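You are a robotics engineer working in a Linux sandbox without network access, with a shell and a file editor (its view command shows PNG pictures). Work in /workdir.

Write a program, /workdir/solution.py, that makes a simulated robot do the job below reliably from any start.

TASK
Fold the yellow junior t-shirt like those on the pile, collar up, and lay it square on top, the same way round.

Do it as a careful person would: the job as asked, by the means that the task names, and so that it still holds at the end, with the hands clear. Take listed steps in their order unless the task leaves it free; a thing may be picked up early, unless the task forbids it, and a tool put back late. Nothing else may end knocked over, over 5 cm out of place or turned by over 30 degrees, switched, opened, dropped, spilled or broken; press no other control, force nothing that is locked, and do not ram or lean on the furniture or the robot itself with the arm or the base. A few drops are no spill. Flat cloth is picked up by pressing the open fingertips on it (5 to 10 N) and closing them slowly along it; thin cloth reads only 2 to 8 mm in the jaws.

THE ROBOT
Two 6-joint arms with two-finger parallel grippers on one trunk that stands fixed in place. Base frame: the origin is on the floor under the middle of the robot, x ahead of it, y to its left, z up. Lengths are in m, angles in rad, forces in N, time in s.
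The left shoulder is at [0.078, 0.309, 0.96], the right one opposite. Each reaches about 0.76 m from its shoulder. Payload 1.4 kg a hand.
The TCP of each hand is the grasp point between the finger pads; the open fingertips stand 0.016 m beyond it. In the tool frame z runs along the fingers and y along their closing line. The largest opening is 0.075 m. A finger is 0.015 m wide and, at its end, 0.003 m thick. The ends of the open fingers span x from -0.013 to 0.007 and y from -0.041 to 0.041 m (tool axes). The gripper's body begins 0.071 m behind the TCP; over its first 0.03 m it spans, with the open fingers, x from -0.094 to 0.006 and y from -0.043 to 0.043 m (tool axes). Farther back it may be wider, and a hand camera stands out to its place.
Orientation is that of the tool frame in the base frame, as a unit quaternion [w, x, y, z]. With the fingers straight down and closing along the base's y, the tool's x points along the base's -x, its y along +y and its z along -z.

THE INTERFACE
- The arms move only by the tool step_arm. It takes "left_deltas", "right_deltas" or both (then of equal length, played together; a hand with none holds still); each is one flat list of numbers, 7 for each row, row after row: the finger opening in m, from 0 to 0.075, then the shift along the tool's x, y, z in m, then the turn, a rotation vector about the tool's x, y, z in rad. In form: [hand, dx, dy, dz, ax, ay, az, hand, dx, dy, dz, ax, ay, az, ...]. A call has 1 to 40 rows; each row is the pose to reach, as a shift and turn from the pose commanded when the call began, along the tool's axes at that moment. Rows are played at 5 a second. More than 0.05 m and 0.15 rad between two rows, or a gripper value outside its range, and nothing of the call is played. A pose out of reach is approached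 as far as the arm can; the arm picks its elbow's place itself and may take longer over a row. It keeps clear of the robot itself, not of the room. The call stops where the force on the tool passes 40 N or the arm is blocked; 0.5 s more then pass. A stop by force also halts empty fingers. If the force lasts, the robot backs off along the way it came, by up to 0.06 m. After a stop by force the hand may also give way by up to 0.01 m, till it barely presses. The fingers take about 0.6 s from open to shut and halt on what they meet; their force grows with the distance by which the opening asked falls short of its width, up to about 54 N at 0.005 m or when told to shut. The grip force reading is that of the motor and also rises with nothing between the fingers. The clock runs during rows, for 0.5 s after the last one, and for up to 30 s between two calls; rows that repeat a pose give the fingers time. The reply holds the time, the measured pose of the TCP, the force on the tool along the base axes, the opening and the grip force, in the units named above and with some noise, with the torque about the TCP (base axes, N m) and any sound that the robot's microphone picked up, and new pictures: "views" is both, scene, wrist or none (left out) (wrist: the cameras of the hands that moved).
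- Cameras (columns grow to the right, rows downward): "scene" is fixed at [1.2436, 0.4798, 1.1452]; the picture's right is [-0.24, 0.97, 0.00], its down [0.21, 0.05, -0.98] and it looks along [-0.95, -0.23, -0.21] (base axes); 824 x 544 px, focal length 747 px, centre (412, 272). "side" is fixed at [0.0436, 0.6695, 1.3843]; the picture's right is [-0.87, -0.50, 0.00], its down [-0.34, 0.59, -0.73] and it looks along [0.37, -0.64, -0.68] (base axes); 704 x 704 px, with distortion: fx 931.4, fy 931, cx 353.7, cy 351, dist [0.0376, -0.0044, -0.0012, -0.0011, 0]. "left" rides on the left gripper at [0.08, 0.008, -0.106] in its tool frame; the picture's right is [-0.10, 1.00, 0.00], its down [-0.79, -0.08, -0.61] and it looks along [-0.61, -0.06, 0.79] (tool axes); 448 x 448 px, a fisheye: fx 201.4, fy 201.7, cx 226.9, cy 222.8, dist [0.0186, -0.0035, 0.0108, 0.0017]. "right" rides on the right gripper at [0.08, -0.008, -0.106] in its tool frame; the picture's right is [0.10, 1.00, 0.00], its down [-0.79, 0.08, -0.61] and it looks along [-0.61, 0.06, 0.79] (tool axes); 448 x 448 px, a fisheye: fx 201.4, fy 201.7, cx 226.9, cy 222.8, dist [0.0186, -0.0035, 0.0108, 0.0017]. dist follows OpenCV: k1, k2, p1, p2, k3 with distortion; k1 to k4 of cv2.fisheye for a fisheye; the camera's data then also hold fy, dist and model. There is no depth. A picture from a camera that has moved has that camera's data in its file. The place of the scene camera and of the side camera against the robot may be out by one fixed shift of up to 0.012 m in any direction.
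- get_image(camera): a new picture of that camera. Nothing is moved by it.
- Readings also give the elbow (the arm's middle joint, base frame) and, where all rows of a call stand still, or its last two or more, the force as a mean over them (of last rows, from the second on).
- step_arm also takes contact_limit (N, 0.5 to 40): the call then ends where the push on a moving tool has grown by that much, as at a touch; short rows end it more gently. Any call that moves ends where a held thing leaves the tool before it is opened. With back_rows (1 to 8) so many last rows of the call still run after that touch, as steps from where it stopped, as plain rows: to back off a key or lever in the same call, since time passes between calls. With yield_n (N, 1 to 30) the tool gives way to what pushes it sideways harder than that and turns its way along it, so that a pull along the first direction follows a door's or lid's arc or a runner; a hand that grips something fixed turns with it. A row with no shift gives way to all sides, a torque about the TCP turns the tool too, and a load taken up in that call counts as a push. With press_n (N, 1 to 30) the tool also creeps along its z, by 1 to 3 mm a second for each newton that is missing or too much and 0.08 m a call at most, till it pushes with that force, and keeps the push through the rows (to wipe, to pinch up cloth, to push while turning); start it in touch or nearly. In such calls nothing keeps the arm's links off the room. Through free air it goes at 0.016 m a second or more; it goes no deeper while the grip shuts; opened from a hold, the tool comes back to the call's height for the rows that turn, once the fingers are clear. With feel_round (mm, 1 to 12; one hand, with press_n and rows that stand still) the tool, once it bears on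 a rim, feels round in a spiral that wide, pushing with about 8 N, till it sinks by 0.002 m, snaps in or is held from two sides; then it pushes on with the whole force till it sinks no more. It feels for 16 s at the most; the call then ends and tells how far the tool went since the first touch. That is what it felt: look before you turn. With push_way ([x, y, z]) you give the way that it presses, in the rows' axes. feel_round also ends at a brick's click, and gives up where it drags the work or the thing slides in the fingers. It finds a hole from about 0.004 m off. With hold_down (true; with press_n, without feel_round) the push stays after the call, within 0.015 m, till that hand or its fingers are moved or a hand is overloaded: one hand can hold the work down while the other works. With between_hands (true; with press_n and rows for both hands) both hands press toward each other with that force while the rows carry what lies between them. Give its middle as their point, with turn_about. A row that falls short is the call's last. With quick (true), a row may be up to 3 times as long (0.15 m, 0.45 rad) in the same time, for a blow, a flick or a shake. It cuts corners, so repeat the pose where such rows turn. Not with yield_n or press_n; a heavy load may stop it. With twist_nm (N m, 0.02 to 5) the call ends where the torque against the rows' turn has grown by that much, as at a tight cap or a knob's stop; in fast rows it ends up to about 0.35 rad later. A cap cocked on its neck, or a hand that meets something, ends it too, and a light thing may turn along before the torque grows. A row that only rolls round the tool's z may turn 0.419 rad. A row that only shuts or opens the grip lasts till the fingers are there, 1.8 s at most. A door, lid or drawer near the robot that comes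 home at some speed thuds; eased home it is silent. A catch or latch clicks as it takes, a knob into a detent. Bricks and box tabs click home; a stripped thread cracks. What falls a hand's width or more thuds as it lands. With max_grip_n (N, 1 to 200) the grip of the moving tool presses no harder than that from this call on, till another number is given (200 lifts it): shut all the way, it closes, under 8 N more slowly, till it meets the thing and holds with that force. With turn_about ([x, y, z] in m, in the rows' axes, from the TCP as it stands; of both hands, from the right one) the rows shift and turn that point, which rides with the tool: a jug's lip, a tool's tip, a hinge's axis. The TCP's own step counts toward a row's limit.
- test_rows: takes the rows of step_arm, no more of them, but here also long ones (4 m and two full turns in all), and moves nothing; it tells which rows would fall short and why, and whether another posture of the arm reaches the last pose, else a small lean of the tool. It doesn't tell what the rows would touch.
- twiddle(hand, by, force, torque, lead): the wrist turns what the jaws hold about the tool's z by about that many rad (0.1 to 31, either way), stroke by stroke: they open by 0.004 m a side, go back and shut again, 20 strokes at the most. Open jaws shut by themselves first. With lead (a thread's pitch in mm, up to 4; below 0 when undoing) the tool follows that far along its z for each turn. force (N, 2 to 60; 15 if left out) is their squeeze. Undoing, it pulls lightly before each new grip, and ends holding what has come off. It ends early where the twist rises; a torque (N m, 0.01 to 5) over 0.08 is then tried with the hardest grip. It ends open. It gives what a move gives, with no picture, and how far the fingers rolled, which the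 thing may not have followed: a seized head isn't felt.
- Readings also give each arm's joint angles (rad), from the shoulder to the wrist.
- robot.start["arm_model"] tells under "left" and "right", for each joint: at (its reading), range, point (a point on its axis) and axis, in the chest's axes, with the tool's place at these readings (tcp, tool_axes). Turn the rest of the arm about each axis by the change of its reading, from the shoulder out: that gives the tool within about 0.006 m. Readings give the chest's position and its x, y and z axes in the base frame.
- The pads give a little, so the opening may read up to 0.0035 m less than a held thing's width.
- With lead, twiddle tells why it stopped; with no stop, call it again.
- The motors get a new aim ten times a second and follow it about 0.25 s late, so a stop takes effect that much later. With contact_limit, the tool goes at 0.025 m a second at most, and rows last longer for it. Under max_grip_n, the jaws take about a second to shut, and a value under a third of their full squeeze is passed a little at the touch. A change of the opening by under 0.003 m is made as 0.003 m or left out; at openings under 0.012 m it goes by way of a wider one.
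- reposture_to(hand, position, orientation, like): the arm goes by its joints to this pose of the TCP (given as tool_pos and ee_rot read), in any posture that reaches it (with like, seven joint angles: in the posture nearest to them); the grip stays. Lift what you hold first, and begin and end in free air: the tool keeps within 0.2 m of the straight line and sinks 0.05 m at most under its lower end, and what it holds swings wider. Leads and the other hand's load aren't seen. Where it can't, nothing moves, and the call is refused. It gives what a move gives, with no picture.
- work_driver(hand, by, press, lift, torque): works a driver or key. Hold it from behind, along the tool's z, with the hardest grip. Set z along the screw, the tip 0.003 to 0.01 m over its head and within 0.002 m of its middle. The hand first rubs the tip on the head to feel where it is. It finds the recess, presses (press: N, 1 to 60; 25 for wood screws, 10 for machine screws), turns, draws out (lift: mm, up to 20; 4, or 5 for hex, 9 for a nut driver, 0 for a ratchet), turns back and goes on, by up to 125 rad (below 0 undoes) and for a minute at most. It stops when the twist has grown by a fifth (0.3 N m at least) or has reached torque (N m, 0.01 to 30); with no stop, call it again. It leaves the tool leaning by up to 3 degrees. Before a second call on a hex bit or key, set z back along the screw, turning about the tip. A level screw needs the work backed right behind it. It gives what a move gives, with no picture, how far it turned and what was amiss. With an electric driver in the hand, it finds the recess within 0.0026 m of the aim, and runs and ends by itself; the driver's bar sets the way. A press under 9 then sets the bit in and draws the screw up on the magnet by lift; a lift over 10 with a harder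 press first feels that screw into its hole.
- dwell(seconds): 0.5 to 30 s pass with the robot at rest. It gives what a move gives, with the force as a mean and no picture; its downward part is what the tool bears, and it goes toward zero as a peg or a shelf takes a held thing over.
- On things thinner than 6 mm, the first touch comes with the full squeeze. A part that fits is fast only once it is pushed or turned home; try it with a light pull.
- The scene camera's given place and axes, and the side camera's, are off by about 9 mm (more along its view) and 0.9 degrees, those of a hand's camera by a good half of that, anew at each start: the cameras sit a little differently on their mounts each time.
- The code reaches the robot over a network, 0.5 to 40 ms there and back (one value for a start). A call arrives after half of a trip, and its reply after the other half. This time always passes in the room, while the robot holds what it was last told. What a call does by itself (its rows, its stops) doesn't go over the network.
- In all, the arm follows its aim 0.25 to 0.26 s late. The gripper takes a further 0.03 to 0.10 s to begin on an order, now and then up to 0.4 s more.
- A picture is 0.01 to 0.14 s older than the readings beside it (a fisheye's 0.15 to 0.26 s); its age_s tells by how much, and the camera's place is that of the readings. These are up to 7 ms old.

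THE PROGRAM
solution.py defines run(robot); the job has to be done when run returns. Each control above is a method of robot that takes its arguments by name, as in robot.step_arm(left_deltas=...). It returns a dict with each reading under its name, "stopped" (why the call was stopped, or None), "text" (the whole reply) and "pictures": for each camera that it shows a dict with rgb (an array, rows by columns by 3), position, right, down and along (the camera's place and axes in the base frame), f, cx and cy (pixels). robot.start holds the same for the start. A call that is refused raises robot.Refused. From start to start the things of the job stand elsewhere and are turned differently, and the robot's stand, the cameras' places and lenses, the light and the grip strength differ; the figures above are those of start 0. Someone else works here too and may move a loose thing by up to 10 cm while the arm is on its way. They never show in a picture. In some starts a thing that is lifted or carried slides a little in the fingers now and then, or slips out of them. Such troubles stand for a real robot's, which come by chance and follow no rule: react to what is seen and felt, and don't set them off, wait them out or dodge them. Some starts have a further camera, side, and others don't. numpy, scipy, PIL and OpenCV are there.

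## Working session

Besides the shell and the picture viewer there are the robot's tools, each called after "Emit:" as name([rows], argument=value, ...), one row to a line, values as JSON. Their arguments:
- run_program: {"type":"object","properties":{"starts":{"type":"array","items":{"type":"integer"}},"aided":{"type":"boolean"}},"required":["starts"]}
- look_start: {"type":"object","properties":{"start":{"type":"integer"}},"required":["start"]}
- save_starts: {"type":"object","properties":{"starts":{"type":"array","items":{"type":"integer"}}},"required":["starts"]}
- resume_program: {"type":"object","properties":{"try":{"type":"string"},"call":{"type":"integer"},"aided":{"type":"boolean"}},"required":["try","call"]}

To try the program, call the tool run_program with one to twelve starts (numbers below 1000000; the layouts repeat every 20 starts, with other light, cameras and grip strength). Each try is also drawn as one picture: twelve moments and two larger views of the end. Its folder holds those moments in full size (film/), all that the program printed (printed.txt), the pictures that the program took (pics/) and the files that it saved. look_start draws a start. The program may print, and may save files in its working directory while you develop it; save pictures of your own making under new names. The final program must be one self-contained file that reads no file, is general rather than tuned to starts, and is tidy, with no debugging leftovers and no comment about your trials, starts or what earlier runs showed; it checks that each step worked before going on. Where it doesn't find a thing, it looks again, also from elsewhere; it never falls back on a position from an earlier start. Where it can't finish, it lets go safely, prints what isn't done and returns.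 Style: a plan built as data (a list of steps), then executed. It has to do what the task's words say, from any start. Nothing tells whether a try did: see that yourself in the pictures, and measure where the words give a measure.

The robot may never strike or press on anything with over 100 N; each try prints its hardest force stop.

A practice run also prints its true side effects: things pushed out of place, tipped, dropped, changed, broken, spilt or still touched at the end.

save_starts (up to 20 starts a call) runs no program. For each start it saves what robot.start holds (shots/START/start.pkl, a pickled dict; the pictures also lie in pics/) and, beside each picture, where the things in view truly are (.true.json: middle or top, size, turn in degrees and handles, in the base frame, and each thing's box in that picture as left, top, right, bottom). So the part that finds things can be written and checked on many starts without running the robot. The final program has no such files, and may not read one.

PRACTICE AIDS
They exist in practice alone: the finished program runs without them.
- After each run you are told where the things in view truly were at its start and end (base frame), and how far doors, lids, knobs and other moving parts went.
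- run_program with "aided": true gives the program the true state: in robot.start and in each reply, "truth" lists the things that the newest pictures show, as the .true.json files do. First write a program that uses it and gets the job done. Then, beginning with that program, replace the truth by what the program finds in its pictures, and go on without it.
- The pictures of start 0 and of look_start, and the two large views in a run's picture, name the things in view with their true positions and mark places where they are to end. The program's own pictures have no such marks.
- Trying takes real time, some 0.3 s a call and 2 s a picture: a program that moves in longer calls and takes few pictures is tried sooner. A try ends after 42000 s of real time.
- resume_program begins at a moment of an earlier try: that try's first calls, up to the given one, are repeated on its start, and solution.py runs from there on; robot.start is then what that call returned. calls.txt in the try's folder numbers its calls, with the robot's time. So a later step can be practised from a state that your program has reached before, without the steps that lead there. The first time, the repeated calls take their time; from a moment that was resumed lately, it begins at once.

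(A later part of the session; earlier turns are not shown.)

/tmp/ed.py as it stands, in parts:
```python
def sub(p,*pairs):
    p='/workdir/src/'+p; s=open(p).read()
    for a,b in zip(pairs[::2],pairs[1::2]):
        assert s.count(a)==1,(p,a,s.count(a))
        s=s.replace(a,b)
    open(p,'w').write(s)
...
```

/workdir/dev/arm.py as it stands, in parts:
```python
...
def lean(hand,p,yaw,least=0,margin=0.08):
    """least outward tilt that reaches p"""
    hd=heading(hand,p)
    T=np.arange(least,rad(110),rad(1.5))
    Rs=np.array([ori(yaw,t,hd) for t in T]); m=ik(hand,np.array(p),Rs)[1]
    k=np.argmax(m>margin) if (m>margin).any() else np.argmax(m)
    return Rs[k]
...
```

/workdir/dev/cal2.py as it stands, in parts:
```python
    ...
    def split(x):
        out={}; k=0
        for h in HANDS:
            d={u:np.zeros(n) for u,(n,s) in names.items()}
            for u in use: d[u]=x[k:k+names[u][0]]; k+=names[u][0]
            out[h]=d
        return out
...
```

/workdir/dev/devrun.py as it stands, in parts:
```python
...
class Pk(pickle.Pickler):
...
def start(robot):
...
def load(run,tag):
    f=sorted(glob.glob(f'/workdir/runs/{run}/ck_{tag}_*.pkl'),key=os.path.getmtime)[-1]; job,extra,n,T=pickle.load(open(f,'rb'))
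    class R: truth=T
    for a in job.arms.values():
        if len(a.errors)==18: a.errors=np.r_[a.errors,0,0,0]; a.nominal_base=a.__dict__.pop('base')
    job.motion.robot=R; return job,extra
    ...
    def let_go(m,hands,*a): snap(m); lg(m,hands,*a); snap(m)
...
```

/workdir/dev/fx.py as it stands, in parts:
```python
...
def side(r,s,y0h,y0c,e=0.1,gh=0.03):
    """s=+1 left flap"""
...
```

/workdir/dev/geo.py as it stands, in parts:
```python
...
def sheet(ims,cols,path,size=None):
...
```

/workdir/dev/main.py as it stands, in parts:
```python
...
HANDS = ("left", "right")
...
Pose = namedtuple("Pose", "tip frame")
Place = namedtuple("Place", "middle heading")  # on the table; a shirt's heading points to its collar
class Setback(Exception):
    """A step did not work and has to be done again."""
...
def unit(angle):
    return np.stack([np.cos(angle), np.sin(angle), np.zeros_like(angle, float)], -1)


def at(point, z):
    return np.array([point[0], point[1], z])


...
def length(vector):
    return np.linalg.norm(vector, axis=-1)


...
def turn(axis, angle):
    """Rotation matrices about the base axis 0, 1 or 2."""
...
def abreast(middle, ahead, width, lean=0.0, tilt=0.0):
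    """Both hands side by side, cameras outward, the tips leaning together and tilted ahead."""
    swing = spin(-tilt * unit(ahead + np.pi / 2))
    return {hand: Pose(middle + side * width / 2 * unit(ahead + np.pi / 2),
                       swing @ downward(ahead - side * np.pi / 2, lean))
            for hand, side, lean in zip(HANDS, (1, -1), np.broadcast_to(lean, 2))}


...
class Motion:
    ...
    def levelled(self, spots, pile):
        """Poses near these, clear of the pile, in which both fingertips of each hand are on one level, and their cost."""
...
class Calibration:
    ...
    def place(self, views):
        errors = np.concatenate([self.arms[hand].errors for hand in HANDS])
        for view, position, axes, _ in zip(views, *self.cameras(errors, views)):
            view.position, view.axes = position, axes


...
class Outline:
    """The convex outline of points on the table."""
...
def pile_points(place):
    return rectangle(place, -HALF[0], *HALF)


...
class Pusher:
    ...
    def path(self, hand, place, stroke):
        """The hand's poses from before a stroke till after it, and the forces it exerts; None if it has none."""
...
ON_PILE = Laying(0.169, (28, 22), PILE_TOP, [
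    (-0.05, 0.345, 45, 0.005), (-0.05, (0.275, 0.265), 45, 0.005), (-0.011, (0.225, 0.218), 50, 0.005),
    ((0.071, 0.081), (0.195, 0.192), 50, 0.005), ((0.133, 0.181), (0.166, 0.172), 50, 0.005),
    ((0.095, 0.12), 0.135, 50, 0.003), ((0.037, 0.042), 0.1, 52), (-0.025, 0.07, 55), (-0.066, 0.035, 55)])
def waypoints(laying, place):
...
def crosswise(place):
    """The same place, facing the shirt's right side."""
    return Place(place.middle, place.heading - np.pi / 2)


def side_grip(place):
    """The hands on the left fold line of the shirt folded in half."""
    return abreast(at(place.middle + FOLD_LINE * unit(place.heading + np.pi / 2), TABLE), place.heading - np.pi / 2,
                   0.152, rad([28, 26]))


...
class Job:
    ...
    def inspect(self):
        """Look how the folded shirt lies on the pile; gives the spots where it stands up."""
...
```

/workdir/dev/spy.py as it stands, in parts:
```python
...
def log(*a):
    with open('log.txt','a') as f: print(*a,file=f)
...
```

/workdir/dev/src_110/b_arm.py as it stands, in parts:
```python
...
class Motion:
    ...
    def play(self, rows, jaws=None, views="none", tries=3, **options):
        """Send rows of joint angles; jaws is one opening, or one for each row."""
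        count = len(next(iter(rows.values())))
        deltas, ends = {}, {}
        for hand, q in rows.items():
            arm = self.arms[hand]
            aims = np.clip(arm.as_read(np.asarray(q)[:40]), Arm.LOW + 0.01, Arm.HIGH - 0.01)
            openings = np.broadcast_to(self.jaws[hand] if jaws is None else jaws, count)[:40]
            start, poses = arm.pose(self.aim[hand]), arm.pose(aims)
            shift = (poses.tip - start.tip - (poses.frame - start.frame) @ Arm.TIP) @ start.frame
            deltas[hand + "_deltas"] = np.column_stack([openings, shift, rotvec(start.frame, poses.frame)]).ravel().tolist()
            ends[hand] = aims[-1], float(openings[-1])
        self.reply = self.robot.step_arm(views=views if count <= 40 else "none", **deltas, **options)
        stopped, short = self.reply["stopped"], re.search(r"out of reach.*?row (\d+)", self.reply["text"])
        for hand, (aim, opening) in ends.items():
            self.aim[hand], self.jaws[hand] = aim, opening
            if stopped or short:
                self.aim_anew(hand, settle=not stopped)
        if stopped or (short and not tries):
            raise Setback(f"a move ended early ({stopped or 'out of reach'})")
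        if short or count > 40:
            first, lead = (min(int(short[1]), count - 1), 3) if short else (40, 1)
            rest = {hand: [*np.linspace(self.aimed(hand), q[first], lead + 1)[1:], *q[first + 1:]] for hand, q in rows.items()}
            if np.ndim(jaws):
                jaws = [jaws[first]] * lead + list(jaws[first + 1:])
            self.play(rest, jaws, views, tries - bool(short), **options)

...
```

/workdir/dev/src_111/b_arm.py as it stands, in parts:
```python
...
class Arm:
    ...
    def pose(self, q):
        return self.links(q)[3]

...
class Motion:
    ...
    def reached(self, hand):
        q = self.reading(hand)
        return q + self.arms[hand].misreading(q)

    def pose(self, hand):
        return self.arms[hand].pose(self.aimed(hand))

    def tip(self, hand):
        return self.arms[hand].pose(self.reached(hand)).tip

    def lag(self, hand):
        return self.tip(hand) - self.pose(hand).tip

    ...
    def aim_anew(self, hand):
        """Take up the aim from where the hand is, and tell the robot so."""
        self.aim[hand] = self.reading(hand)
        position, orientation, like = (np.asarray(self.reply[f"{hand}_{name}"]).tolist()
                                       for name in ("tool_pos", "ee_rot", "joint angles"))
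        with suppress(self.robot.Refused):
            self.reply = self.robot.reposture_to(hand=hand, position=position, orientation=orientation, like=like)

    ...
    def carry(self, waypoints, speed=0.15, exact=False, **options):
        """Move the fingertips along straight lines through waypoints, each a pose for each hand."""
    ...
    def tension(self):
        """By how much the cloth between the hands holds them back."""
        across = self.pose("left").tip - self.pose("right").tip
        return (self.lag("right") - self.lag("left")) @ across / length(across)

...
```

View /workdir/v/s.png

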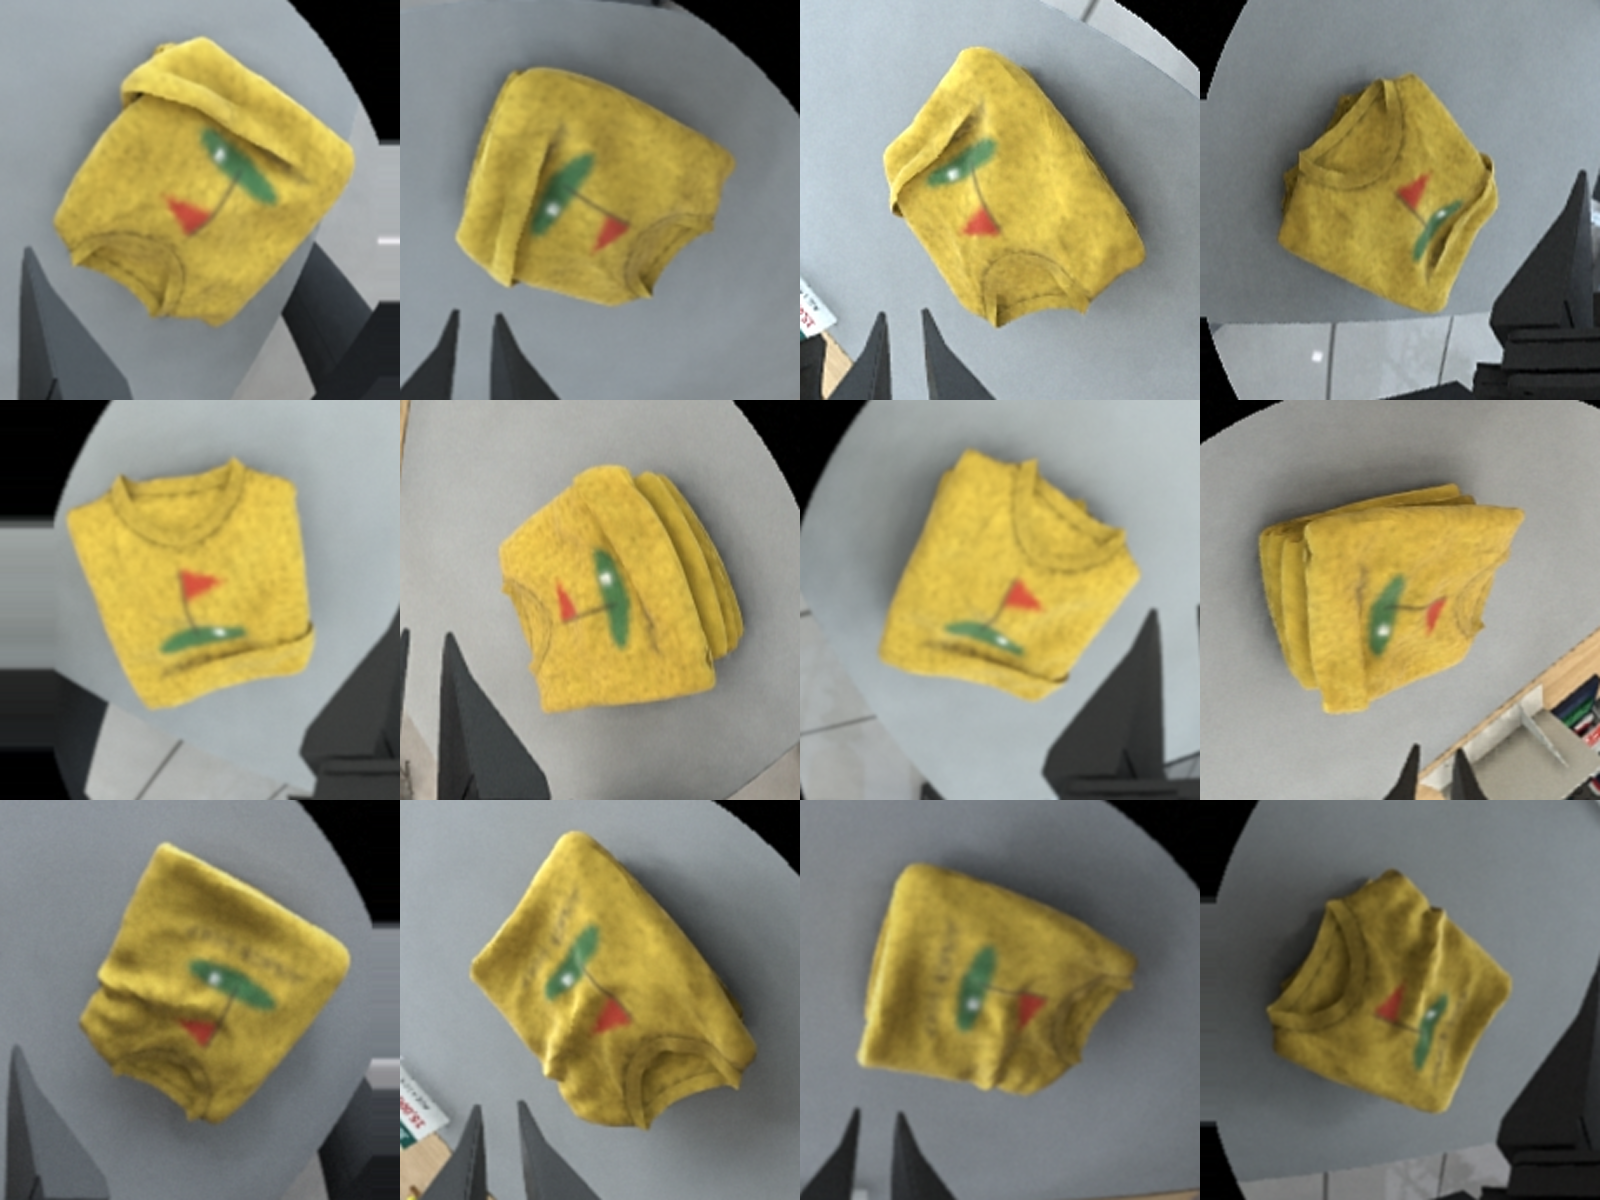

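```bash
cd /workdir/dev; cat hang2.py; rm -f ../v/s.png; python3 hang2.py 400 111_start439 111_start460 111_start430 111_start429 111_start437 111_start420 2>&1 | tail
```

```text
#!/usr/bin/env python3
"""hang2.py size rundir..: scene + right pictures at last hang"""
from devrun import *
from geo import sheet,Image
import json
ims=[]
for r in sys.argv[2:]:
    d='/workdir/runs/'+r
    cks=sorted(glob.glob(d+'/ck_hang*.pkl'),key=os.path.getmtime); job,_,n,_=pickle.load(open(cks[-1],'rb')); m=job.motion
    calls=[l for l in open(d+'/log.txt') if 'CK hang' in l or 'SETBACK' in l]
    idx=[i for i,l in enumerate(calls) if 'CK hang' in l][-1]
    f=sorted(glob.glob(d+'/pics/*scene.png'))[1:][idx]
    c=json.load(open(f[:-4]+'.json')); v=(m.pose('left').tip+m.pose('right').tip)/2-.11*UP-c['position']; z=v@c['along']; px=(c['cx']+c['f']*(v@c['right'])/z,c['cy']+c['f']*(v@c['down'])/z); n=int(c['f']*.42/z)
    im=cv2.resize(cv2.getRectSubPix(np.array(Image.open(f).convert('RGB')),(n,n),px),(400,400),interpolation=cv2.INTER_CUBIC)
    cv2.putText(im,d.split('start')[1],(5,18),0,.6,(255,0,0),2); ims.append(im)
    k=int(os.path.basename(f)[:3]); g=d+'/pics/%03d_right.png'%(k+1)
    ims.append(cv2.resize(np.array(Image.open(g).convert('RGB')),(400,400)) if os.path.exists(g) else np.zeros((400,400,3),'u1'))
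sheet(ims,6,'/workdir/v/s.png',int(sys.argv[1]))
```

View /workdir/v/s.png

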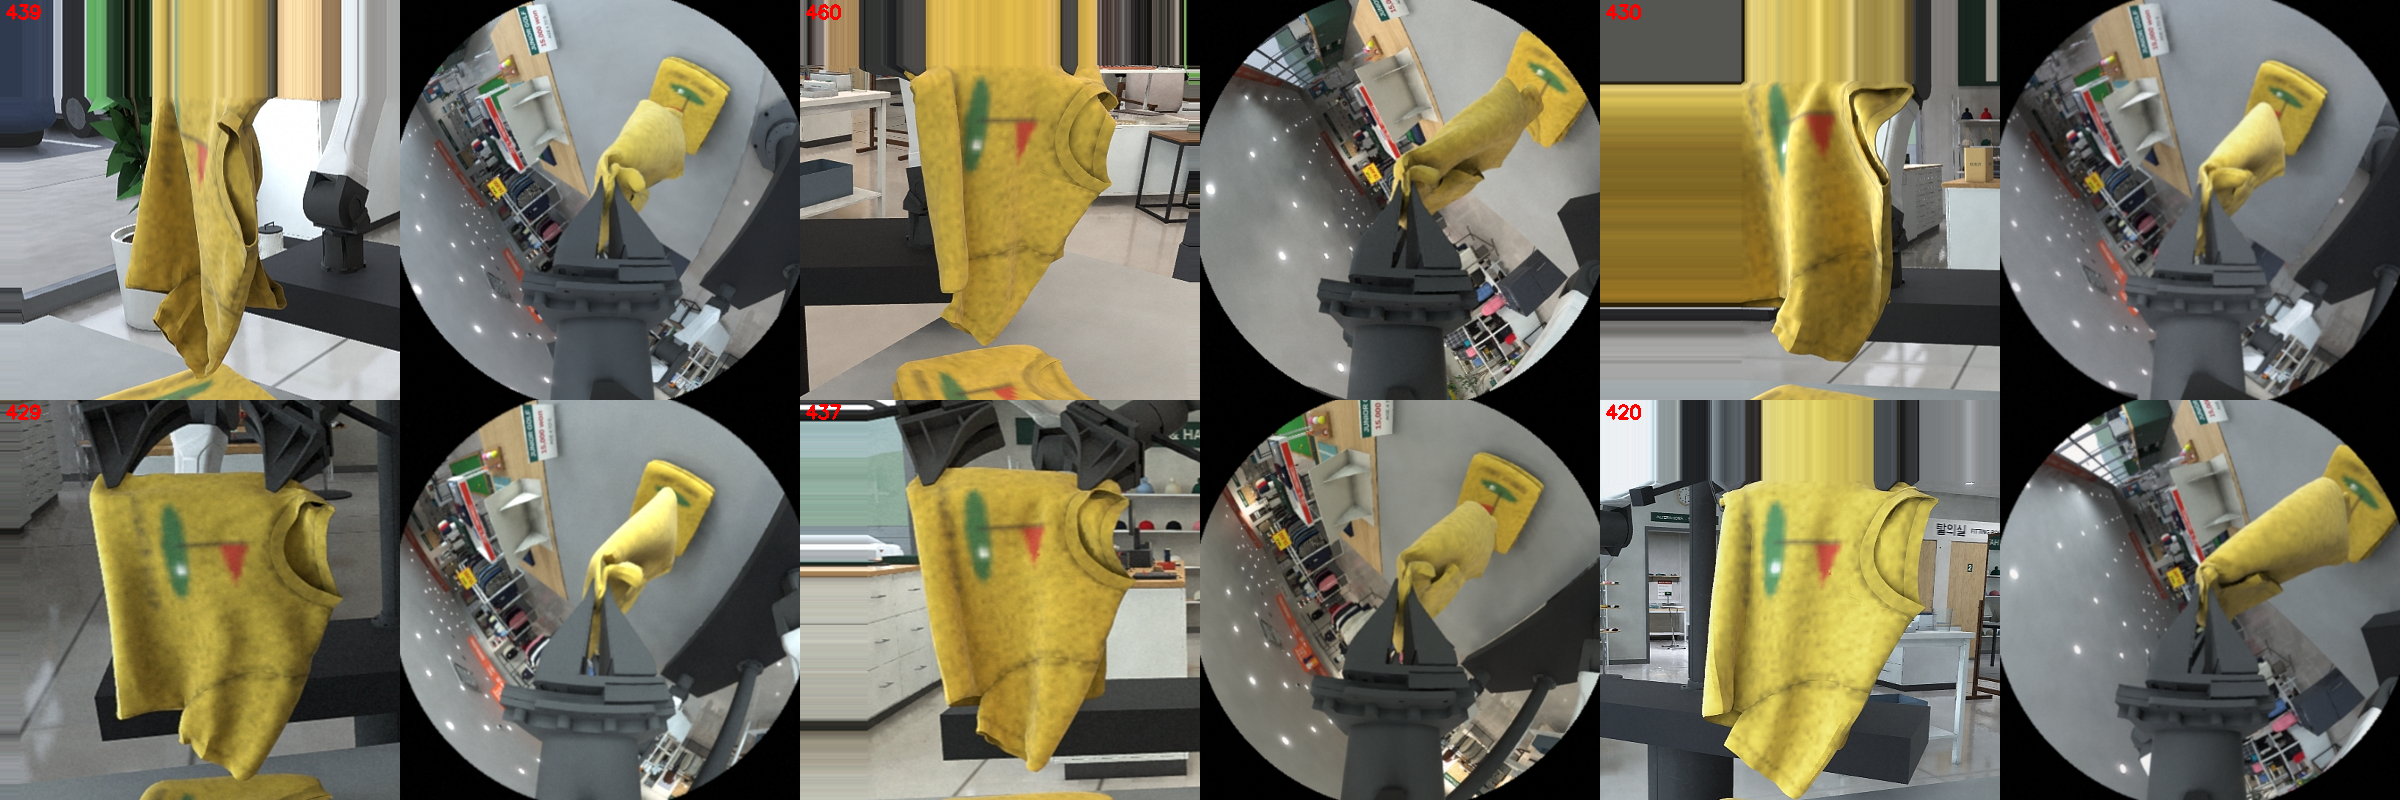

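```bash
cd /workdir/dev; sed -n 418,440p ../src/b_arm.py; python3 - <<'E'
from devrun import *
import glob
for d in sorted(glob.glob('/workdir/runs/111_start*')):
    f=sorted(glob.glob(d+'/ck_*.pkl'),key=os.path.getmtime)[-1]
    import json
    c=json.load(open(sorted(glob.glob(d+'/pics/*scene.json'))[0])); print(d[-3:],np.round(c['position'],2),np.round(c['along'],2),round(c['f']), len(glob.glob(d+'/pics/*side.json')))
E
grep -n "CK print\|CK hang" ../runs/111_start{439,430,460,437}/log.txt | cut -c1-120; cat spy.py
```

```text
            corners = tip + Arm.CORNERS @ frames.transpose(0, 2, 1)
            bump = np.minimum(pile.depth(corners) + 0.04, PILE_TOP + 0.035 - corners[..., 2]).max(1)
            options[hand] = q, costs + 5 * np.maximum(0, overhang - 0.35) + 150 * np.maximum(0, bump)
        joints, cost = self.pick(options)
        return {hand: self.arms[hand].pose(joints[hand]) for hand in spots}, cost

    def pinch(self, spots, jaws, force=8.0):
        """Press the open fingertips on the cloth at these poses and close them along it."""
        self.jaws.update(dict.fromkeys(spots, jaws))
        self.hover(spots)
        lags = self.touch(spots)
        rows = {}
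        for hand, (tip, frame) in spots.items():
            arm = self.arms[hand]
            tip = at(tip, min(self.height(hand), tip[2] + 0.008)) - lags[hand] * [1, 1, 0.5]
            aim = arm.pressing(arm.solve(tip, frame)[0], -force * UP)
            rows[hand] = [(self.aimed(hand) + aim) / 2] + [aim - [0, 0.0005 * row, 0, 0, 0, 0] for row in range(7)]
        self.play(rows, [jaws] * 2 + [0] * 6, max_grip_n=40)

    def pat(self, point, pile):
        """Press lightly on a point on the pile, with the hand that reaches it best."""
        spots, _ = min((self.levelled({hand: Pose(point, downward(bearing(point - arm.base)))}, pile)
                        for hand, arm in self.arms.items()), key=lambda choice: choice[1])
420 [0.88 0.53 1.04] [-0.88 -0.44 -0.16] 724 1
424 [0.96 0.22 1.05] [-0.97 -0.17 -0.17] 699 1
426 [0.89 0.3  1.19] [-0.87 -0.28 -0.42] 747 1
429 [ 1.17 -0.2   1.29] [-0.9   0.22 -0.38] 747 1
430 [0.92 0.03 1.09] [-0.97 -0.08 -0.22] 747 1
437 [ 1.22 -0.1   1.1 ] [-0.98  0.13 -0.17] 747 1
438 [0.8  0.39 1.19] [-0.81 -0.42 -0.4 ] 747 1
439 [0.86 0.27 1.19] [-0.78 -0.47 -0.41] 747 1
440 [ 0.86 -0.09  1.05] [-0.88  0.45 -0.16] 747 1
444 [0.91 0.29 1.16] [-0.9  -0.27 -0.36] 747 1
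446 [ 0.77 -0.36  1.06] [-0.71  0.68 -0.19] 744 1
460 [0.92 0.18 1.19] [-0.93  0.04 -0.37] 747 1
../runs/111_start439/log.txt:37:== CK hang2 call 24 t=93.1
../runs/111_start439/log.txt:58:== CK hang4 call 39 t=122.8
../runs/111_start439/log.txt:137:== CK print call 93 t=231.6
../runs/111_start439/log.txt:150:== CK hang6 call 102 t=247.4
../runs/111_start439/log.txt:164:== CK print call 111 t=276.9
../runs/111_start439/log.txt:174:== CK hang8 call 118 t=294.8
../runs/111_start430/log.txt:37:== CK hang2 call 24 t=85.6
../runs/111_start430/log.txt:58:== CK hang4 call 39 t=122.3
../runs/111_start430/log.txt:137:== CK print call 93 t=230.9
../runs/111_start430/log.txt:149:== CK hang6 call 101 t=246.3
../runs/111_start430/log.txt:163:== CK print call 110 t=274.4
../runs/111_start430/log.txt:173:== CK hang8 call 117 t=296.1
../runs/111_start460/log.txt:229:== CK hang3 call 156 t=305.3
../runs/111_start460/log.txt:250:== CK hang5 call 171 t=342.3
../runs/111_start460/log.txt:265:== CK print call 181 t=372.7
../runs/111_start460/log.txt:278:== CK hang7 call 190 t=389.6
../runs/111_start460/log.txt:287:== CK print call 196 t=405.8
../runs/111_start460/log.txt:305:== CK print call 210 t=432.3
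../runs/111_start460/log.txt:441:== CK print call 303 t=604.4
../runs/111_start460/log.txt:451:== CK hang11 call 310 t=627.5
../runs/111_start437/log.txt:37:== CK hang2 call 24 t=89.7
../runs/111_start437/log.txt:58:== CK hang4 call 39 t=121.7
../runs/111_start437/log.txt:143:== CK print call 96 t=237.6
../runs/111_start437/log.txt:156:== CK hang6 call 105 t=253.9
../runs/111_start437/log.txt:170:== CK print call 114 t=286.3
../runs/111_start437/log.txt:180:== CK hang8 call 121 t=305.5
"""dev only: robot proxy that logs calls and keeps pictures"""
import time,pickle,zlib,numpy as np
def log(*a):
    with open('log.txt','a') as f: print(*a,file=f)
class Spy:
    def __init__(s,robot): s.r=robot; s.start=robot.start; s.Refused=robot.Refused; s.m=None; s.n=0; s.truth=robot.start.get('truth')
    def __getattr__(s,name):
        f=getattr(s.r,name)
        def call(**kw):
            t=time.time(); o=f(**kw); s.n+=1
            if o.get('truth'): s.truth=o['truth']
            if 'clock' in o and name!='test_rows':
                rows=max([len(v)//7 for k,v in kw.items() if k.endswith('_deltas')]+[0])
                log(f"  [{s.n}] {name} t={o['clock']} real={time.time()-t:.0f} rows={rows} stop={o.get('stopped')}",
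                  *[f"{h[0]}:{np.round(o[h+'_tool_pos'],3).tolist()} F{np.round(o.get(h+'_mean force',o[h+'_force'])).astype(int).tolist()} g{o[h+'_opening']}" for h in('left','right') if h+'_deltas' in kw or kw.get('hand')==h])
                for l in o['text'].split('\n'):
                    if any(k in l for k in('out of reach','short','sound','thud')): log('     !',l[:300])
            return o
        return call
```

```bash
cd /workdir/dev; sed -n 143,152p ../src/b_arm.py; sed -n 188,226p ../src/b_arm.py; grep -n "0.22, \*\*options" -B3 -A2 ../src/b_arm.py; cat ed.py
```

```text
    """Moves the arms. Poses are true ones; what the motors are told is corrected for their errors."""

    LEANS = rad(np.array([(out, side) for out in np.arange(-40, 105, 4) for side in np.arange(-32, 33, 8)]))
    GAP = 0.028  # kept between the arms
    CLEAR = 0.003  # kept between a pushing fingertip and the table
    ASTRAY = 0.09  # a hand that ends farther than this from its aim has not followed it
    lags = []  # DEV
    log = staticmethod(lambda *a: None)  # DEV
    trace = []  # DEV

    def play(self, rows, jaws=None, views="none", tries=3, **options):
        """Send rows of joint angles; jaws is one opening, or one for each row."""
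        count = len(next(iter(rows.values())))
        deltas, ends = {}, {}
        for hand, q in rows.items():
            arm = self.arms[hand]
            aims = np.clip(arm.as_read(np.asarray(q)[:40]), Arm.LOW + 0.01, Arm.HIGH - 0.01)
            openings = np.broadcast_to(self.jaws[hand] if jaws is None else jaws, count)[:40]
            start, poses = arm.pose(self.aim[hand]), arm.pose(aims)
            shift = (poses.tip - start.tip - (poses.frame - start.frame) @ Arm.TIP) @ start.frame
            deltas[hand + "_deltas"] = np.column_stack([openings, shift, rotvec(start.frame, poses.frame)]).ravel().tolist()
            ends[hand] = aims[-1], float(openings[-1])
        self.reply = self.robot.step_arm(views=views if count <= 40 else "none", **deltas, **options)
        stopped, short = self.reply["stopped"], re.search(r"out of reach.*?row (\d+)", self.reply["text"])
        for hand, (aim, opening) in ends.items():
            self.aim[hand], self.jaws[hand] = aim, opening
        astray = max(length(self.lag(hand)) for hand in rows) > self.ASTRAY
        self.lags.append(max(length(self.lag(hand)) for hand in rows))  # DEV
        if stopped or short or astray:
            for hand in rows:
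                self.aim_anew(hand)
            if stopped or not (short and tries):
                raise Setback(f"a move ended early ({stopped or 'the hand fell short'})")
        if short or count > 40:
            first, lead = (min(int(short[1]), count - 1), 3) if short else (40, 1)
            rest = {hand: [*np.linspace(self.aimed(hand), q[first], lead + 1)[1:], *q[first + 1:]] for hand, q in rows.items()}
            if np.ndim(jaws):
                jaws = [jaws[first]] * lead + list(jaws[first + 1:])
            self.play(rest, jaws, views, tries - bool(short), **options)

    def aim_anew(self, hand):
        """Take up the aim from where the hand is, and tell the robot so."""
        self.aim[hand] = self.reading(hand)
        position, orientation, like = (np.asarray(self.reply[f"{hand}_{name}"]).tolist()
                                       for name in ("tool_pos", "ee_rot", "joint angles"))
        with suppress(self.robot.Refused):
            self.reply = self.robot.reposture_to(hand=hand, position=position, orientation=orientation, like=like)

    def follow(self, paths, speed, hold=0, **options):
371-                break
372-        paths = min(routes)[2]
373-        self.follow({hand: q for hand, q in paths.items() if hand in joints or np.ptp(q, axis=0).any()},
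374:                    0.22, **options)
375-
376-    def hazard(self, paths):
def sub(p,*pairs):
    p='/workdir/src/'+p; s=open(p).read()
    for a,b in zip(pairs[::2],pairs[1::2]):
        assert s.count(a)==1,(p,a,s.count(a))
        s=s.replace(a,b)
    open(p,'w').write(s)
def between(p,a,b,new):
    p='/workdir/src/'+p; s=open(p).read(); assert s.count(a)==1,(a,s.count(a)); i=s.index(a); j=s.index(b,i+1) if b else len(s)
    open(p,'w').write(s[:i]+new+s[j:])
```

```bash
cd /workdir/dev; cat > /tmp/e1.py <<'E'
from ed import *
sub('b_arm.py','''        astray = max(length(self.lag(hand)) for hand in rows) > self.ASTRAY
        self.lags.append(max(length(self.lag(hand)) for hand in rows))  # DEV
        if stopped or short or astray:''','''        if stopped or short:''',
'''    ASTRAY = 0.09  # a hand that ends farther than this from its aim has not followed it
    lags = []  # DEV
''','''    ASTRAY = 0.07  # a free hand that ends farther than this from its aim has not followed it
''',
'''                    0.22, **options)
''','''                    0.22, **options)
        for hand in joints:
            if length(self.lag(hand)) > self.ASTRAY:
                self.aim_anew(hand)
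                raise Setback("a hand did not follow its aim")
''')
E
PYTHONPATH=.:$PYTHONPATH python3 /tmp/e1.py && python3 build.py
cat >> devrun.py <<'E'

def hang_poses(place,z,width=.169,lean=(28,22),tilt=(45,45),twist=(0,0),dz=0.,skew=0.):
    """hands over a place (heading = way the main panel faces); twist>0 turns the hand to the left"""
    P={}
    for i,h in enumerate(HANDS):
        s=1-2*i; p=abreast(at(place.middle,z+s*dz/2)+s*skew/2*unit(place.heading),place.heading,width,rad(lean[i]),rad(tilt[i]))[h]
        P[h]=Pose(p.tip,turn(2,rad(twist[i]))@p.frame)
    return P
def angles(m,heading):
    out=[]
    for i,h in enumerate(HANDS):
        F=turn(2,heading).T@m.arms[h].pose(m.reached(h)).frame; z=F[:,2]; y=F[:,1]*np.sign(F[0,1]+F[2,1])
        out.append('%s lean %.0f tilt %.0f ytw %.0f'%(h[0],np.degrees(np.arcsin(z[1]))*(2*i-1),np.degrees(np.arctan2(z[0],-z[2])),np.degrees(np.arcsin(y[1]))))
    return ' | '.join(out)+' w %.3f ten %.3f'%(length(m.tip('left')-m.tip('right')),m.tension())
def hangtest(job,place,z,variants,cams=('scene',)):
    m=job.motion
    for k,v in enumerate(variants):
        job.carry([hang_poses(place,z,**v)],exact=True,hold=4)
        for c in cams: m.robot.get_image(camera=c)
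        log('  VAR',k,v,angles(m,place.heading))
E
cat > ../solution.py <<'E'
import sys; sys.path.insert(0,'/workdir/dev')
from devrun import *
def run(robot):
    job,_=start(robot)
    V=[{},dict(tilt=(20,20)),dict(tilt=(0,0)),{},dict(width=.19),dict(width=.21),{},dict(lean=(42,8)),dict(lean=(14,36)),{},dict(twist=(0,25)),dict(twist=(0,-25)),{},dict(dz=.03),dict(dz=-.03),dict(tilt=(70,70))]
    hangtest(job,Place(np.array([.42,-.1,0]),rad(15)),1.07,V)
E
cat > hangs.py <<'E'
#!/usr/bin/env python3
"""hangs.py size RUN x y z [cam]: crops of the pictures of a hang test"""
import sys,glob,json,re,numpy as np,cv2
from geo import sheet,Image
d=sorted(glob.glob('/workdir/runs/%03d_start*'%int(sys.argv[2])))[0]; p=np.array(list(map(float,sys.argv[3:6]))); cam=(sys.argv[6:] or ['scene'])[0]
L=[l for l in open(d+'/log.txt') if 'VAR' in l]; ims=[]
for l,f in zip(L,sorted(glob.glob(d+'/pics/*%s.png'%cam))[-len(L):]):
    print(l.strip())
    c=json.load(open(f[:-4]+'.json')); v=p-c['position']; z=v@c['along']; px=(c['cx']+c['f']*(v@c['right'])/z,c['cy']+c['f']*(v@c['down'])/z); n=int(c['f']*.44/z)
    im=np.array(Image.open(f).convert('RGB'))
    im=cv2.resize(cv2.getRectSubPix(im,(n,n),px) if cam in('scene','side') else im,(400,400),interpolation=cv2.INTER_CUBIC)
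    cv2.putText(im,re.search(r'VAR (\d+ {.*})',l)[1].replace("'",''),(5,18),0,.55,(255,0,0),2); ims.append(im)
sheet(ims,4,'/workdir/v/s.png',int(sys.argv[1]))
E
```

```text
(no output)
```

Emit:
resume_program(try="111_start439", call=118, aided=true)

```text
start 439: the program ran to its end; ended at 326 s after 32 calls; force stops 0; side effects: junior pile was pushed out of place; junior tee is still touched; picture: runs/112_start439/film.png
truly, at the start (base frame, m): yellow junior t-shirt middle [0.517, -0.099, 0.77], its own corners (two of the hem, then the upper outer ends) [[0.482, -0.091, 0.742], [0.516, -0.123, 0.742], [0.53, -0.19, 0.741], [0.541, -0.007, 0.741]], the middle of its top edge [0.582, -0.103, 0.741], 21% lying open; folded yellow t-shirt middle [0.451, -0.468, 0.792], turned -118.0 degrees; folded yellow t-shirt middle [0.447, -0.463, 0.771], turned -116.0 degrees; folded yellow t-shirt middle [0.45, -0.472, 0.75], turned -119.0 degrees
truly, at the end (base frame, m): yellow junior t-shirt middle [0.425, -0.091, 0.969], its own corners (two of the hem, then the upper outer ends) [[0.4, -0.021, 1.016], [0.369, -0.046, 0.842], [0.457, -0.087, 0.763], [0.392, -0.042, 0.957]], the middle of its top edge [0.392, 0.026, 0.981], 13% lying open; folded yellow t-shirt middle [0.427, -0.259, 0.792], turned -21.0 degrees; folded yellow t-shirt middle [0.427, -0.261, 0.771], turned -20.0 degrees; folded yellow t-shirt middle [0.43, -0.26, 0.75], turned -21.0 degrees
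```

```bash
cd /workdir/dev; rm -f ../v/s.png; python3 hangs.py 400 112 .42 -.1 .93
```

```text
VAR 0 {} l lean 30 tilt 44 ytw -1 | r lean 24 tilt 45 ytw 0 w 0.146 ten 0.024
VAR 1 {'tilt': (20, 20)} l lean 33 tilt 23 ytw 1 | r lean 25 tilt 32 ytw -1 w 0.147 ten 0.025
VAR 2 {'tilt': (0, 0)} l lean 33 tilt 12 ytw -1 | r lean 25 tilt 20 ytw 1 w 0.147 ten 0.018
VAR 3 {} l lean 29 tilt 33 ytw -2 | r lean 24 tilt 32 ytw 0 w 0.147 ten 0.021
VAR 4 {'width': 0.19} l lean 30 tilt 41 ytw -2 | r lean 26 tilt 40 ytw 1 w 0.151 ten 0.040
VAR 5 {'width': 0.21} l lean 34 tilt 45 ytw 1 | r lean 28 tilt 44 ytw 1 w 0.154 ten 0.058
VAR 6 {} l lean 31 tilt 44 ytw 0 | r lean 25 tilt 44 ytw -0 w 0.147 ten 0.020
VAR 7 {'lean': (42, 8)} l lean 42 tilt 40 ytw -3 | r lean 11 tilt 45 ytw 0 w 0.147 ten 0.022
VAR 8 {'lean': (14, 36)} l lean 20 tilt 47 ytw 3 | r lean 38 tilt 44 ytw 0 w 0.146 ten 0.023
VAR 9 {} l lean 28 tilt 41 ytw -2 | r lean 24 tilt 44 ytw -0 w 0.148 ten 0.021
VAR 10 {'twist': (0, 25)} l lean 31 tilt 44 ytw 1 | r lean 35 tilt 38 ytw 9 w 0.145 ten 0.025
VAR 11 {'twist': (0, -25)} l lean 33 tilt 47 ytw 2 | r lean 6 tilt 41 ytw -17 w 0.148 ten 0.021
VAR 12 {} l lean 30 tilt 44 ytw 0 | r lean 24 tilt 40 ytw 0 w 0.148 ten 0.020
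VAR 13 {'dz': 0.03} l lean 31 tilt 44 ytw -0 | r lean 25 tilt 41 ytw 0 w 0.149 ten 0.025
VAR 14 {'dz': -0.03} l lean 31 tilt 44 ytw 0 | r lean 25 tilt 43 ytw 0 w 0.147 ten 0.026
VAR 15 {'tilt': (70, 70)} l lean 31 tilt 60 ytw 1 | r lean 24 tilt 61 ytw 0 w 0.148 ten 0.023
```

View /workdir/v/s.png

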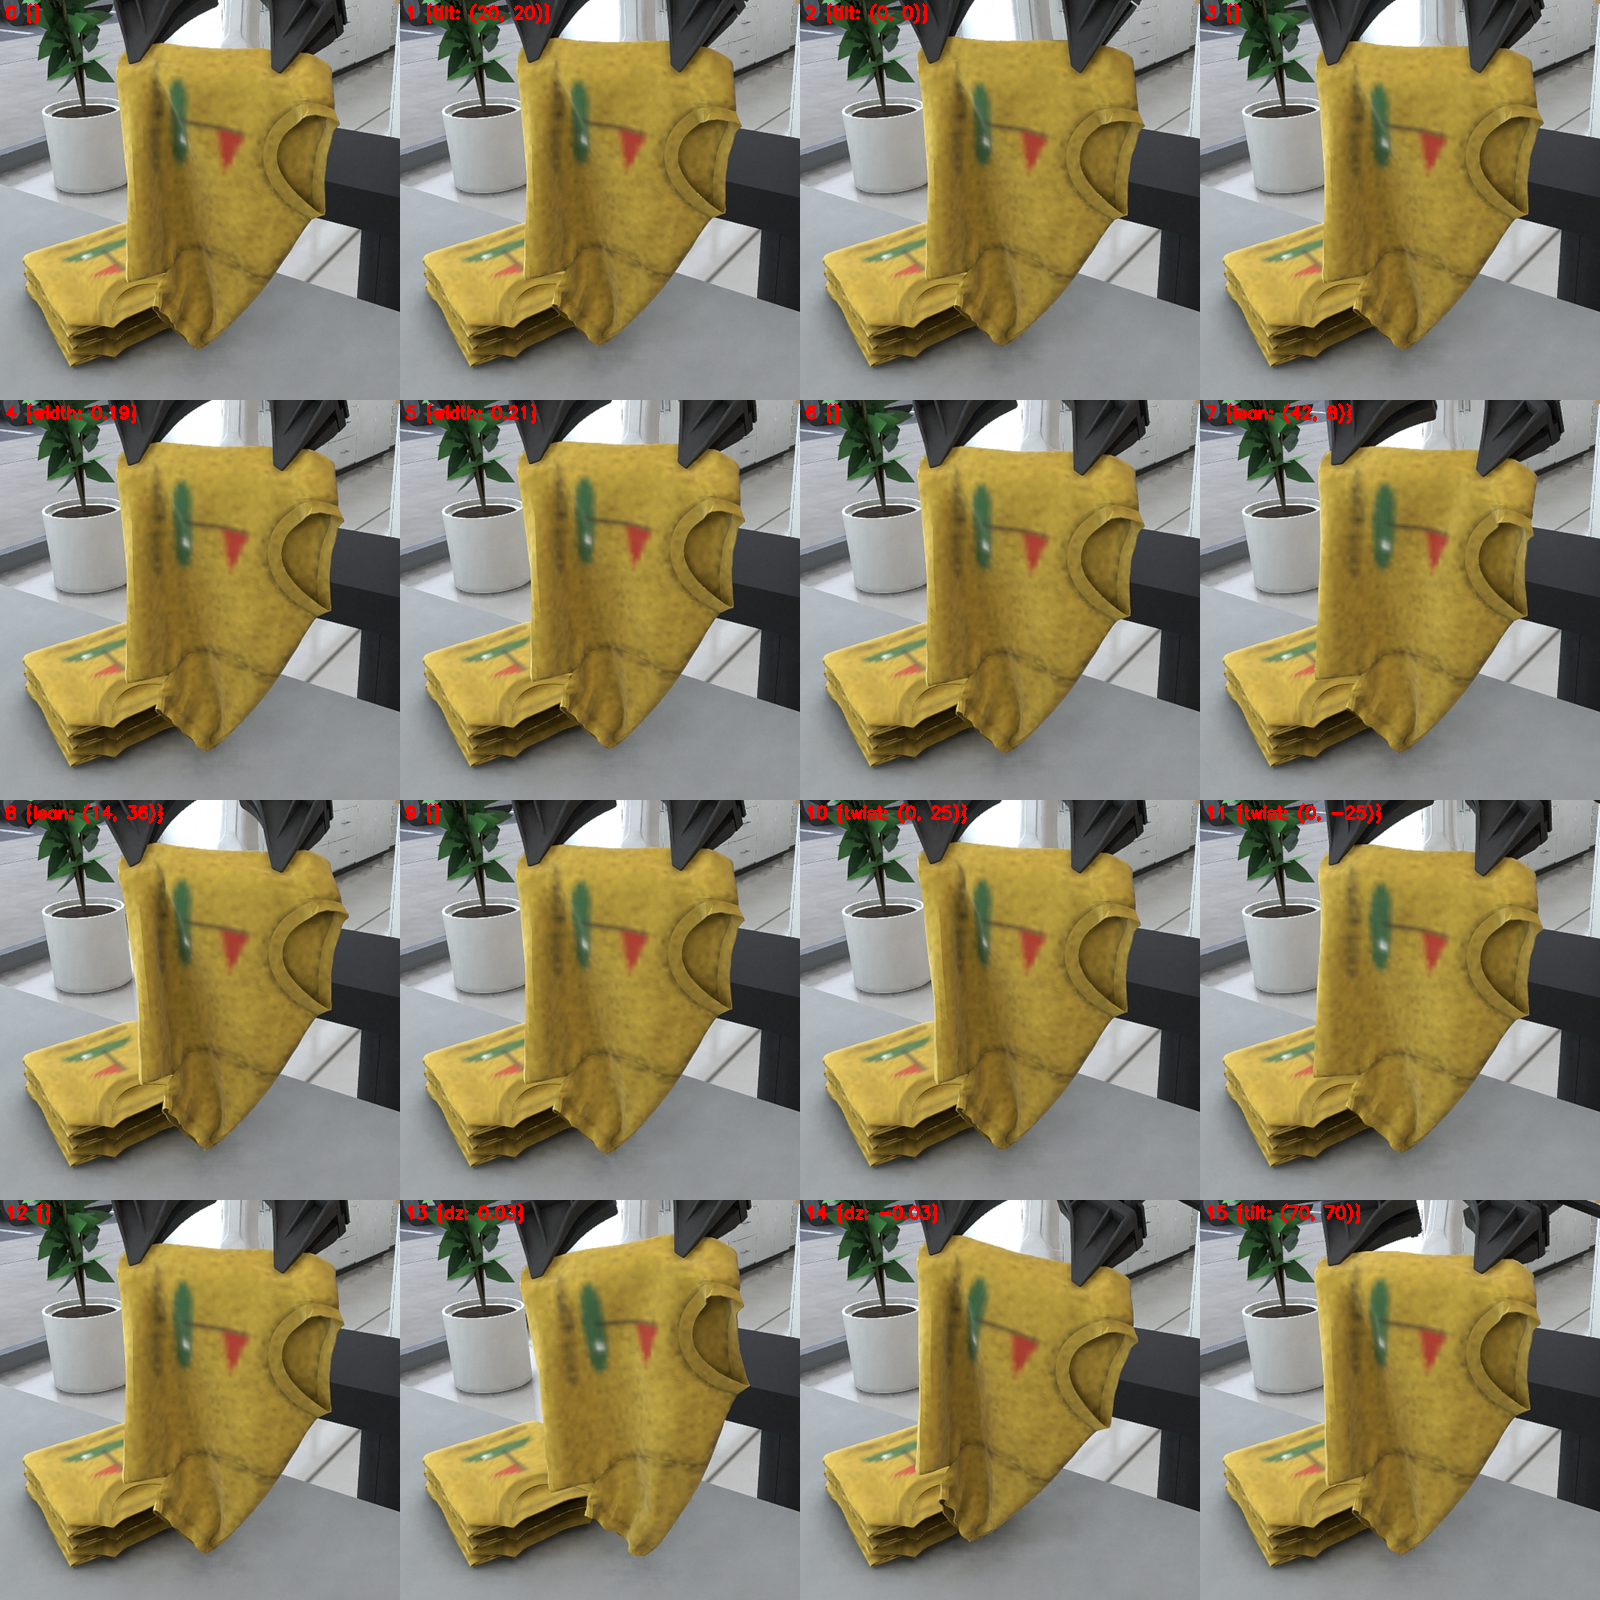

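```bash
cd /workdir/dev; cat > t_lean.py <<'E'
from devrun import *
import re
for run in sys.argv[1:]:
  for d in sorted(glob.glob(f'/workdir/runs/{int(run):03d}_start*')):
    r=os.path.basename(d); T=open(d+'/log.txt').read()
    if 'CK laid' not in T: continue
    l=[x for x in T.split('\n') if x.startswith('   half')][-1]; x,y,hd=map(float,re.search(r'array\(\[\s*([-\d.]+)\s*,\s*([-\d.]+)\s*,.*?float64\(([-\d.e]+)',l).groups())
    edge=float(re.findall(r'edge ([-\d.]+) aside',T)[-1]); job,_=load(r,'print'); m=job.motion
    held=Place(np.array([x,y,0])+(edge+.085)*unit(hd),hd)
    sp,c=m.levelled(side_grip(held),Outline(pile_points(job.pile)))
    u=unit(hd); pin={h:u@sp[h].frame for h in HANDS}   # fold line in tool axes
    f=sorted(glob.glob(d+'/ck_hang*.pkl'),key=os.path.getmtime)[-1]; job=pickle.load(open(f,'rb'))[0]; m=job.motion
    P={h:m.arms[h].pose(m.reached(h)) for h in HANDS}; v=P['left'].tip-P['right'].tip; dz=v[2]; v/=length(v); hg={h:v@P[h].frame for h in HANDS}
    A=lambda w:(np.degrees(np.arctan2(abs(w[2]),abs(w[0]))),np.degrees(np.arcsin(w[1])))
    print(r,*['%s pinch %3.0f/%3.0f hang %3.0f/%3.0f out %3.0f'%(h[0],*A(pin[h]),*A(hg[h]),A(pin[h])[0]-A(hg[h])[0]) for h in HANDS],'dz %.0f'%(dz*1e3),sep='  ')
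E
python3 t_lean.py 109 111
```

```text
109_start260  l pinch  25/ 11 hang  29/  8 out  -4  r pinch  26/  0 hang  30/  6 out  -4  dz -0
109_start262  l pinch  36/  0 hang  34/  1 out   2  r pinch  18/  0 hang  24/  2 out  -6  dz -3
109_start264  l pinch  36/ -0 hang  36/  4 out   0  r pinch  18/  0 hang  23/  1 out  -5  dz -1
109_start267  l pinch  28/  0 hang  33/ -1 out  -5  r pinch  26/ -0 hang  23/  1 out   3  dz -1
109_start268  l pinch  28/ -0 hang  33/  0 out  -5  r pinch  26/ -0 hang  23/ -0 out   3  dz -0
109_start269  l pinch  28/  1 hang  33/  0 out  -5  r pinch  26/ -0 hang  24/  1 out   2  dz -3
109_start270  l pinch  28/  0 hang  29/ -2 out  -1  r pinch  30/  0 hang  26/  3 out   4  dz -14
109_start273  l pinch  28/  0 hang  34/  3 out  -6  r pinch  26/  0 hang  23/  0 out   3  dz 2
109_start278  l pinch  28/  0 hang  35/  6 out  -7  r pinch  26/ -0 hang  23/ -0 out   3  dz 1
109_start284  l pinch  28/  0 hang  34/  1 out  -6  r pinch  18/  0 hang  23/  1 out  -5  dz -1
109_start300  l pinch  27/  4 hang  23/ 10 out   4  r pinch  26/  0 hang  36/ 11 out -10  dz 1
111_start420  l pinch   8/ 11 hang  28/ 16 out -20  r pinch  38/ -0 hang  35/ 10 out   3  dz -4
111_start426  l pinch  35/ 13 hang  32/  4 out   3  r pinch  10/ -0 hang  25/  1 out -15  dz -6
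111_start429  l pinch  28/  0 hang  34/  1 out  -6  r pinch  30/  0 hang  20/ -2 out  10  dz -4
111_start430  l pinch  28/  0 hang  34/  0 out  -6  r pinch  26/ -0 hang  22/  0 out   4  dz 3
111_start437  l pinch  28/  0 hang  37/  2 out  -9  r pinch  26/  0 hang  25/  4 out   1  dz -6
111_start439  l pinch  28/  0 hang  35/ -1 out  -7  r pinch  26/ -0 hang  21/  1 out   5  dz 0
111_start440  l pinch  23/ 12 hang  29/  7 out  -6  r pinch  26/  0 hang  34/  9 out  -8  dz 0
111_start446  l pinch  35/  8 hang  35/  5 out   1  r pinch  14/  0 hang  23/  1 out  -9  dz -1
111_start460  l pinch  25/ 17 hang  28/ 10 out  -4  r pinch  26/ -0 hang  38/ 10 out -12  dz -0
```

```bash
cd /workdir/dev
cat >> devrun.py <<'E'

def lay3(job,leans,path=None,speed=.11,cam='scene'):
    """from the 'hang' checkpoint of the last fold, with (left,right) leans for each stop"""
    m=job.motion; mid=(m.pose('left').tip+m.pose('right').tip)/2; u=unit(job.pile.heading)
    goal=Place(job.pile.middle+((mid-job.pile.middle)@u-.005)*u,job.pile.heading); path=path or ON_PILE.path
    W=[waypoints(ON_PILE._replace(path=[p],lean=l),crosswise(goal))[0] for p,l in zip(path,leans)]
    job.carry(W[:1],exact=True,hold=3); m.robot.get_image(camera=cam); log('  HANG',angles(m,goal.heading-np.pi/2))
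    job.carry(W[1:],speed=speed,exact=True); log('  END',angles(m,goal.heading-np.pi/2))
    m.let_go(HANDS,.025); job.middle,job.top_print=job.pile.middle,(np.zeros(3),0.); job.inspect()
E
cat > ../solution.py <<'E'
import sys; sys.path.insert(0,'/workdir/dev')
from devrun import *
def run(robot):
    job,_=start(robot)
    lay3(job,[(42,8)]*6+[(38,12),(33,17),(28,22)])
E
```

```text
(no output)
```

Emit:
resume_program(try="111_start439", call=118, aided=true)

```text
start 439: the program ran to its end; ended at 316 s after 8 calls; force stops 0; side effects: junior pile was pushed out of place; picture: runs/113_start439/film.png
truly, at the start (base frame, m): yellow junior t-shirt middle [0.517, -0.099, 0.77], its own corners (two of the hem, then the upper outer ends) [[0.482, -0.091, 0.742], [0.516, -0.123, 0.742], [0.53, -0.19, 0.741], [0.541, -0.007, 0.741]], the middle of its top edge [0.582, -0.103, 0.741], 21% lying open; folded yellow t-shirt middle [0.451, -0.468, 0.792], turned -118.0 degrees; folded yellow t-shirt middle [0.447, -0.463, 0.771], turned -116.0 degrees; folded yellow t-shirt middle [0.45, -0.472, 0.75], turned -119.0 degrees
truly, at the end (base frame, m): yellow junior t-shirt middle [0.424, -0.274, 0.819], its own corners (two of the hem, then the upper outer ends) [[0.42, -0.187, 0.809], [0.466, -0.221, 0.804], [0.427, -0.256, 0.81], [0.461, -0.223, 0.814]], the middle of its top edge [0.488, -0.167, 0.804], 30% lying open; folded yellow t-shirt middle [0.427, -0.259, 0.792], turned -21.0 degrees; folded yellow t-shirt middle [0.427, -0.261, 0.771], turned -20.0 degrees; folded yellow t-shirt middle [0.43, -0.26, 0.75], turned -21.0 degrees
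```

```bash
cd /workdir/dev; grep "HANG\|END" ../runs/113*/log.txt; rm -f ../v/s.png; python3 laid.py lR 320 113
```

```text
  HANG l lean 44 tilt 43 ytw -1 | r lean 11 tilt 44 ytw -0 w 0.145 ten 0.026
  END l lean 29 tilt 51 ytw -2 | r lean 20 tilt 35 ytw 4 w 0.150 ten 0.019
113_start439 mid [-15, -3, 17] size None yaw None corners [[96, 100, 0], [-104, 85, 38], [-108, -78, 42], [90, -92, 2]] top 0.857
```

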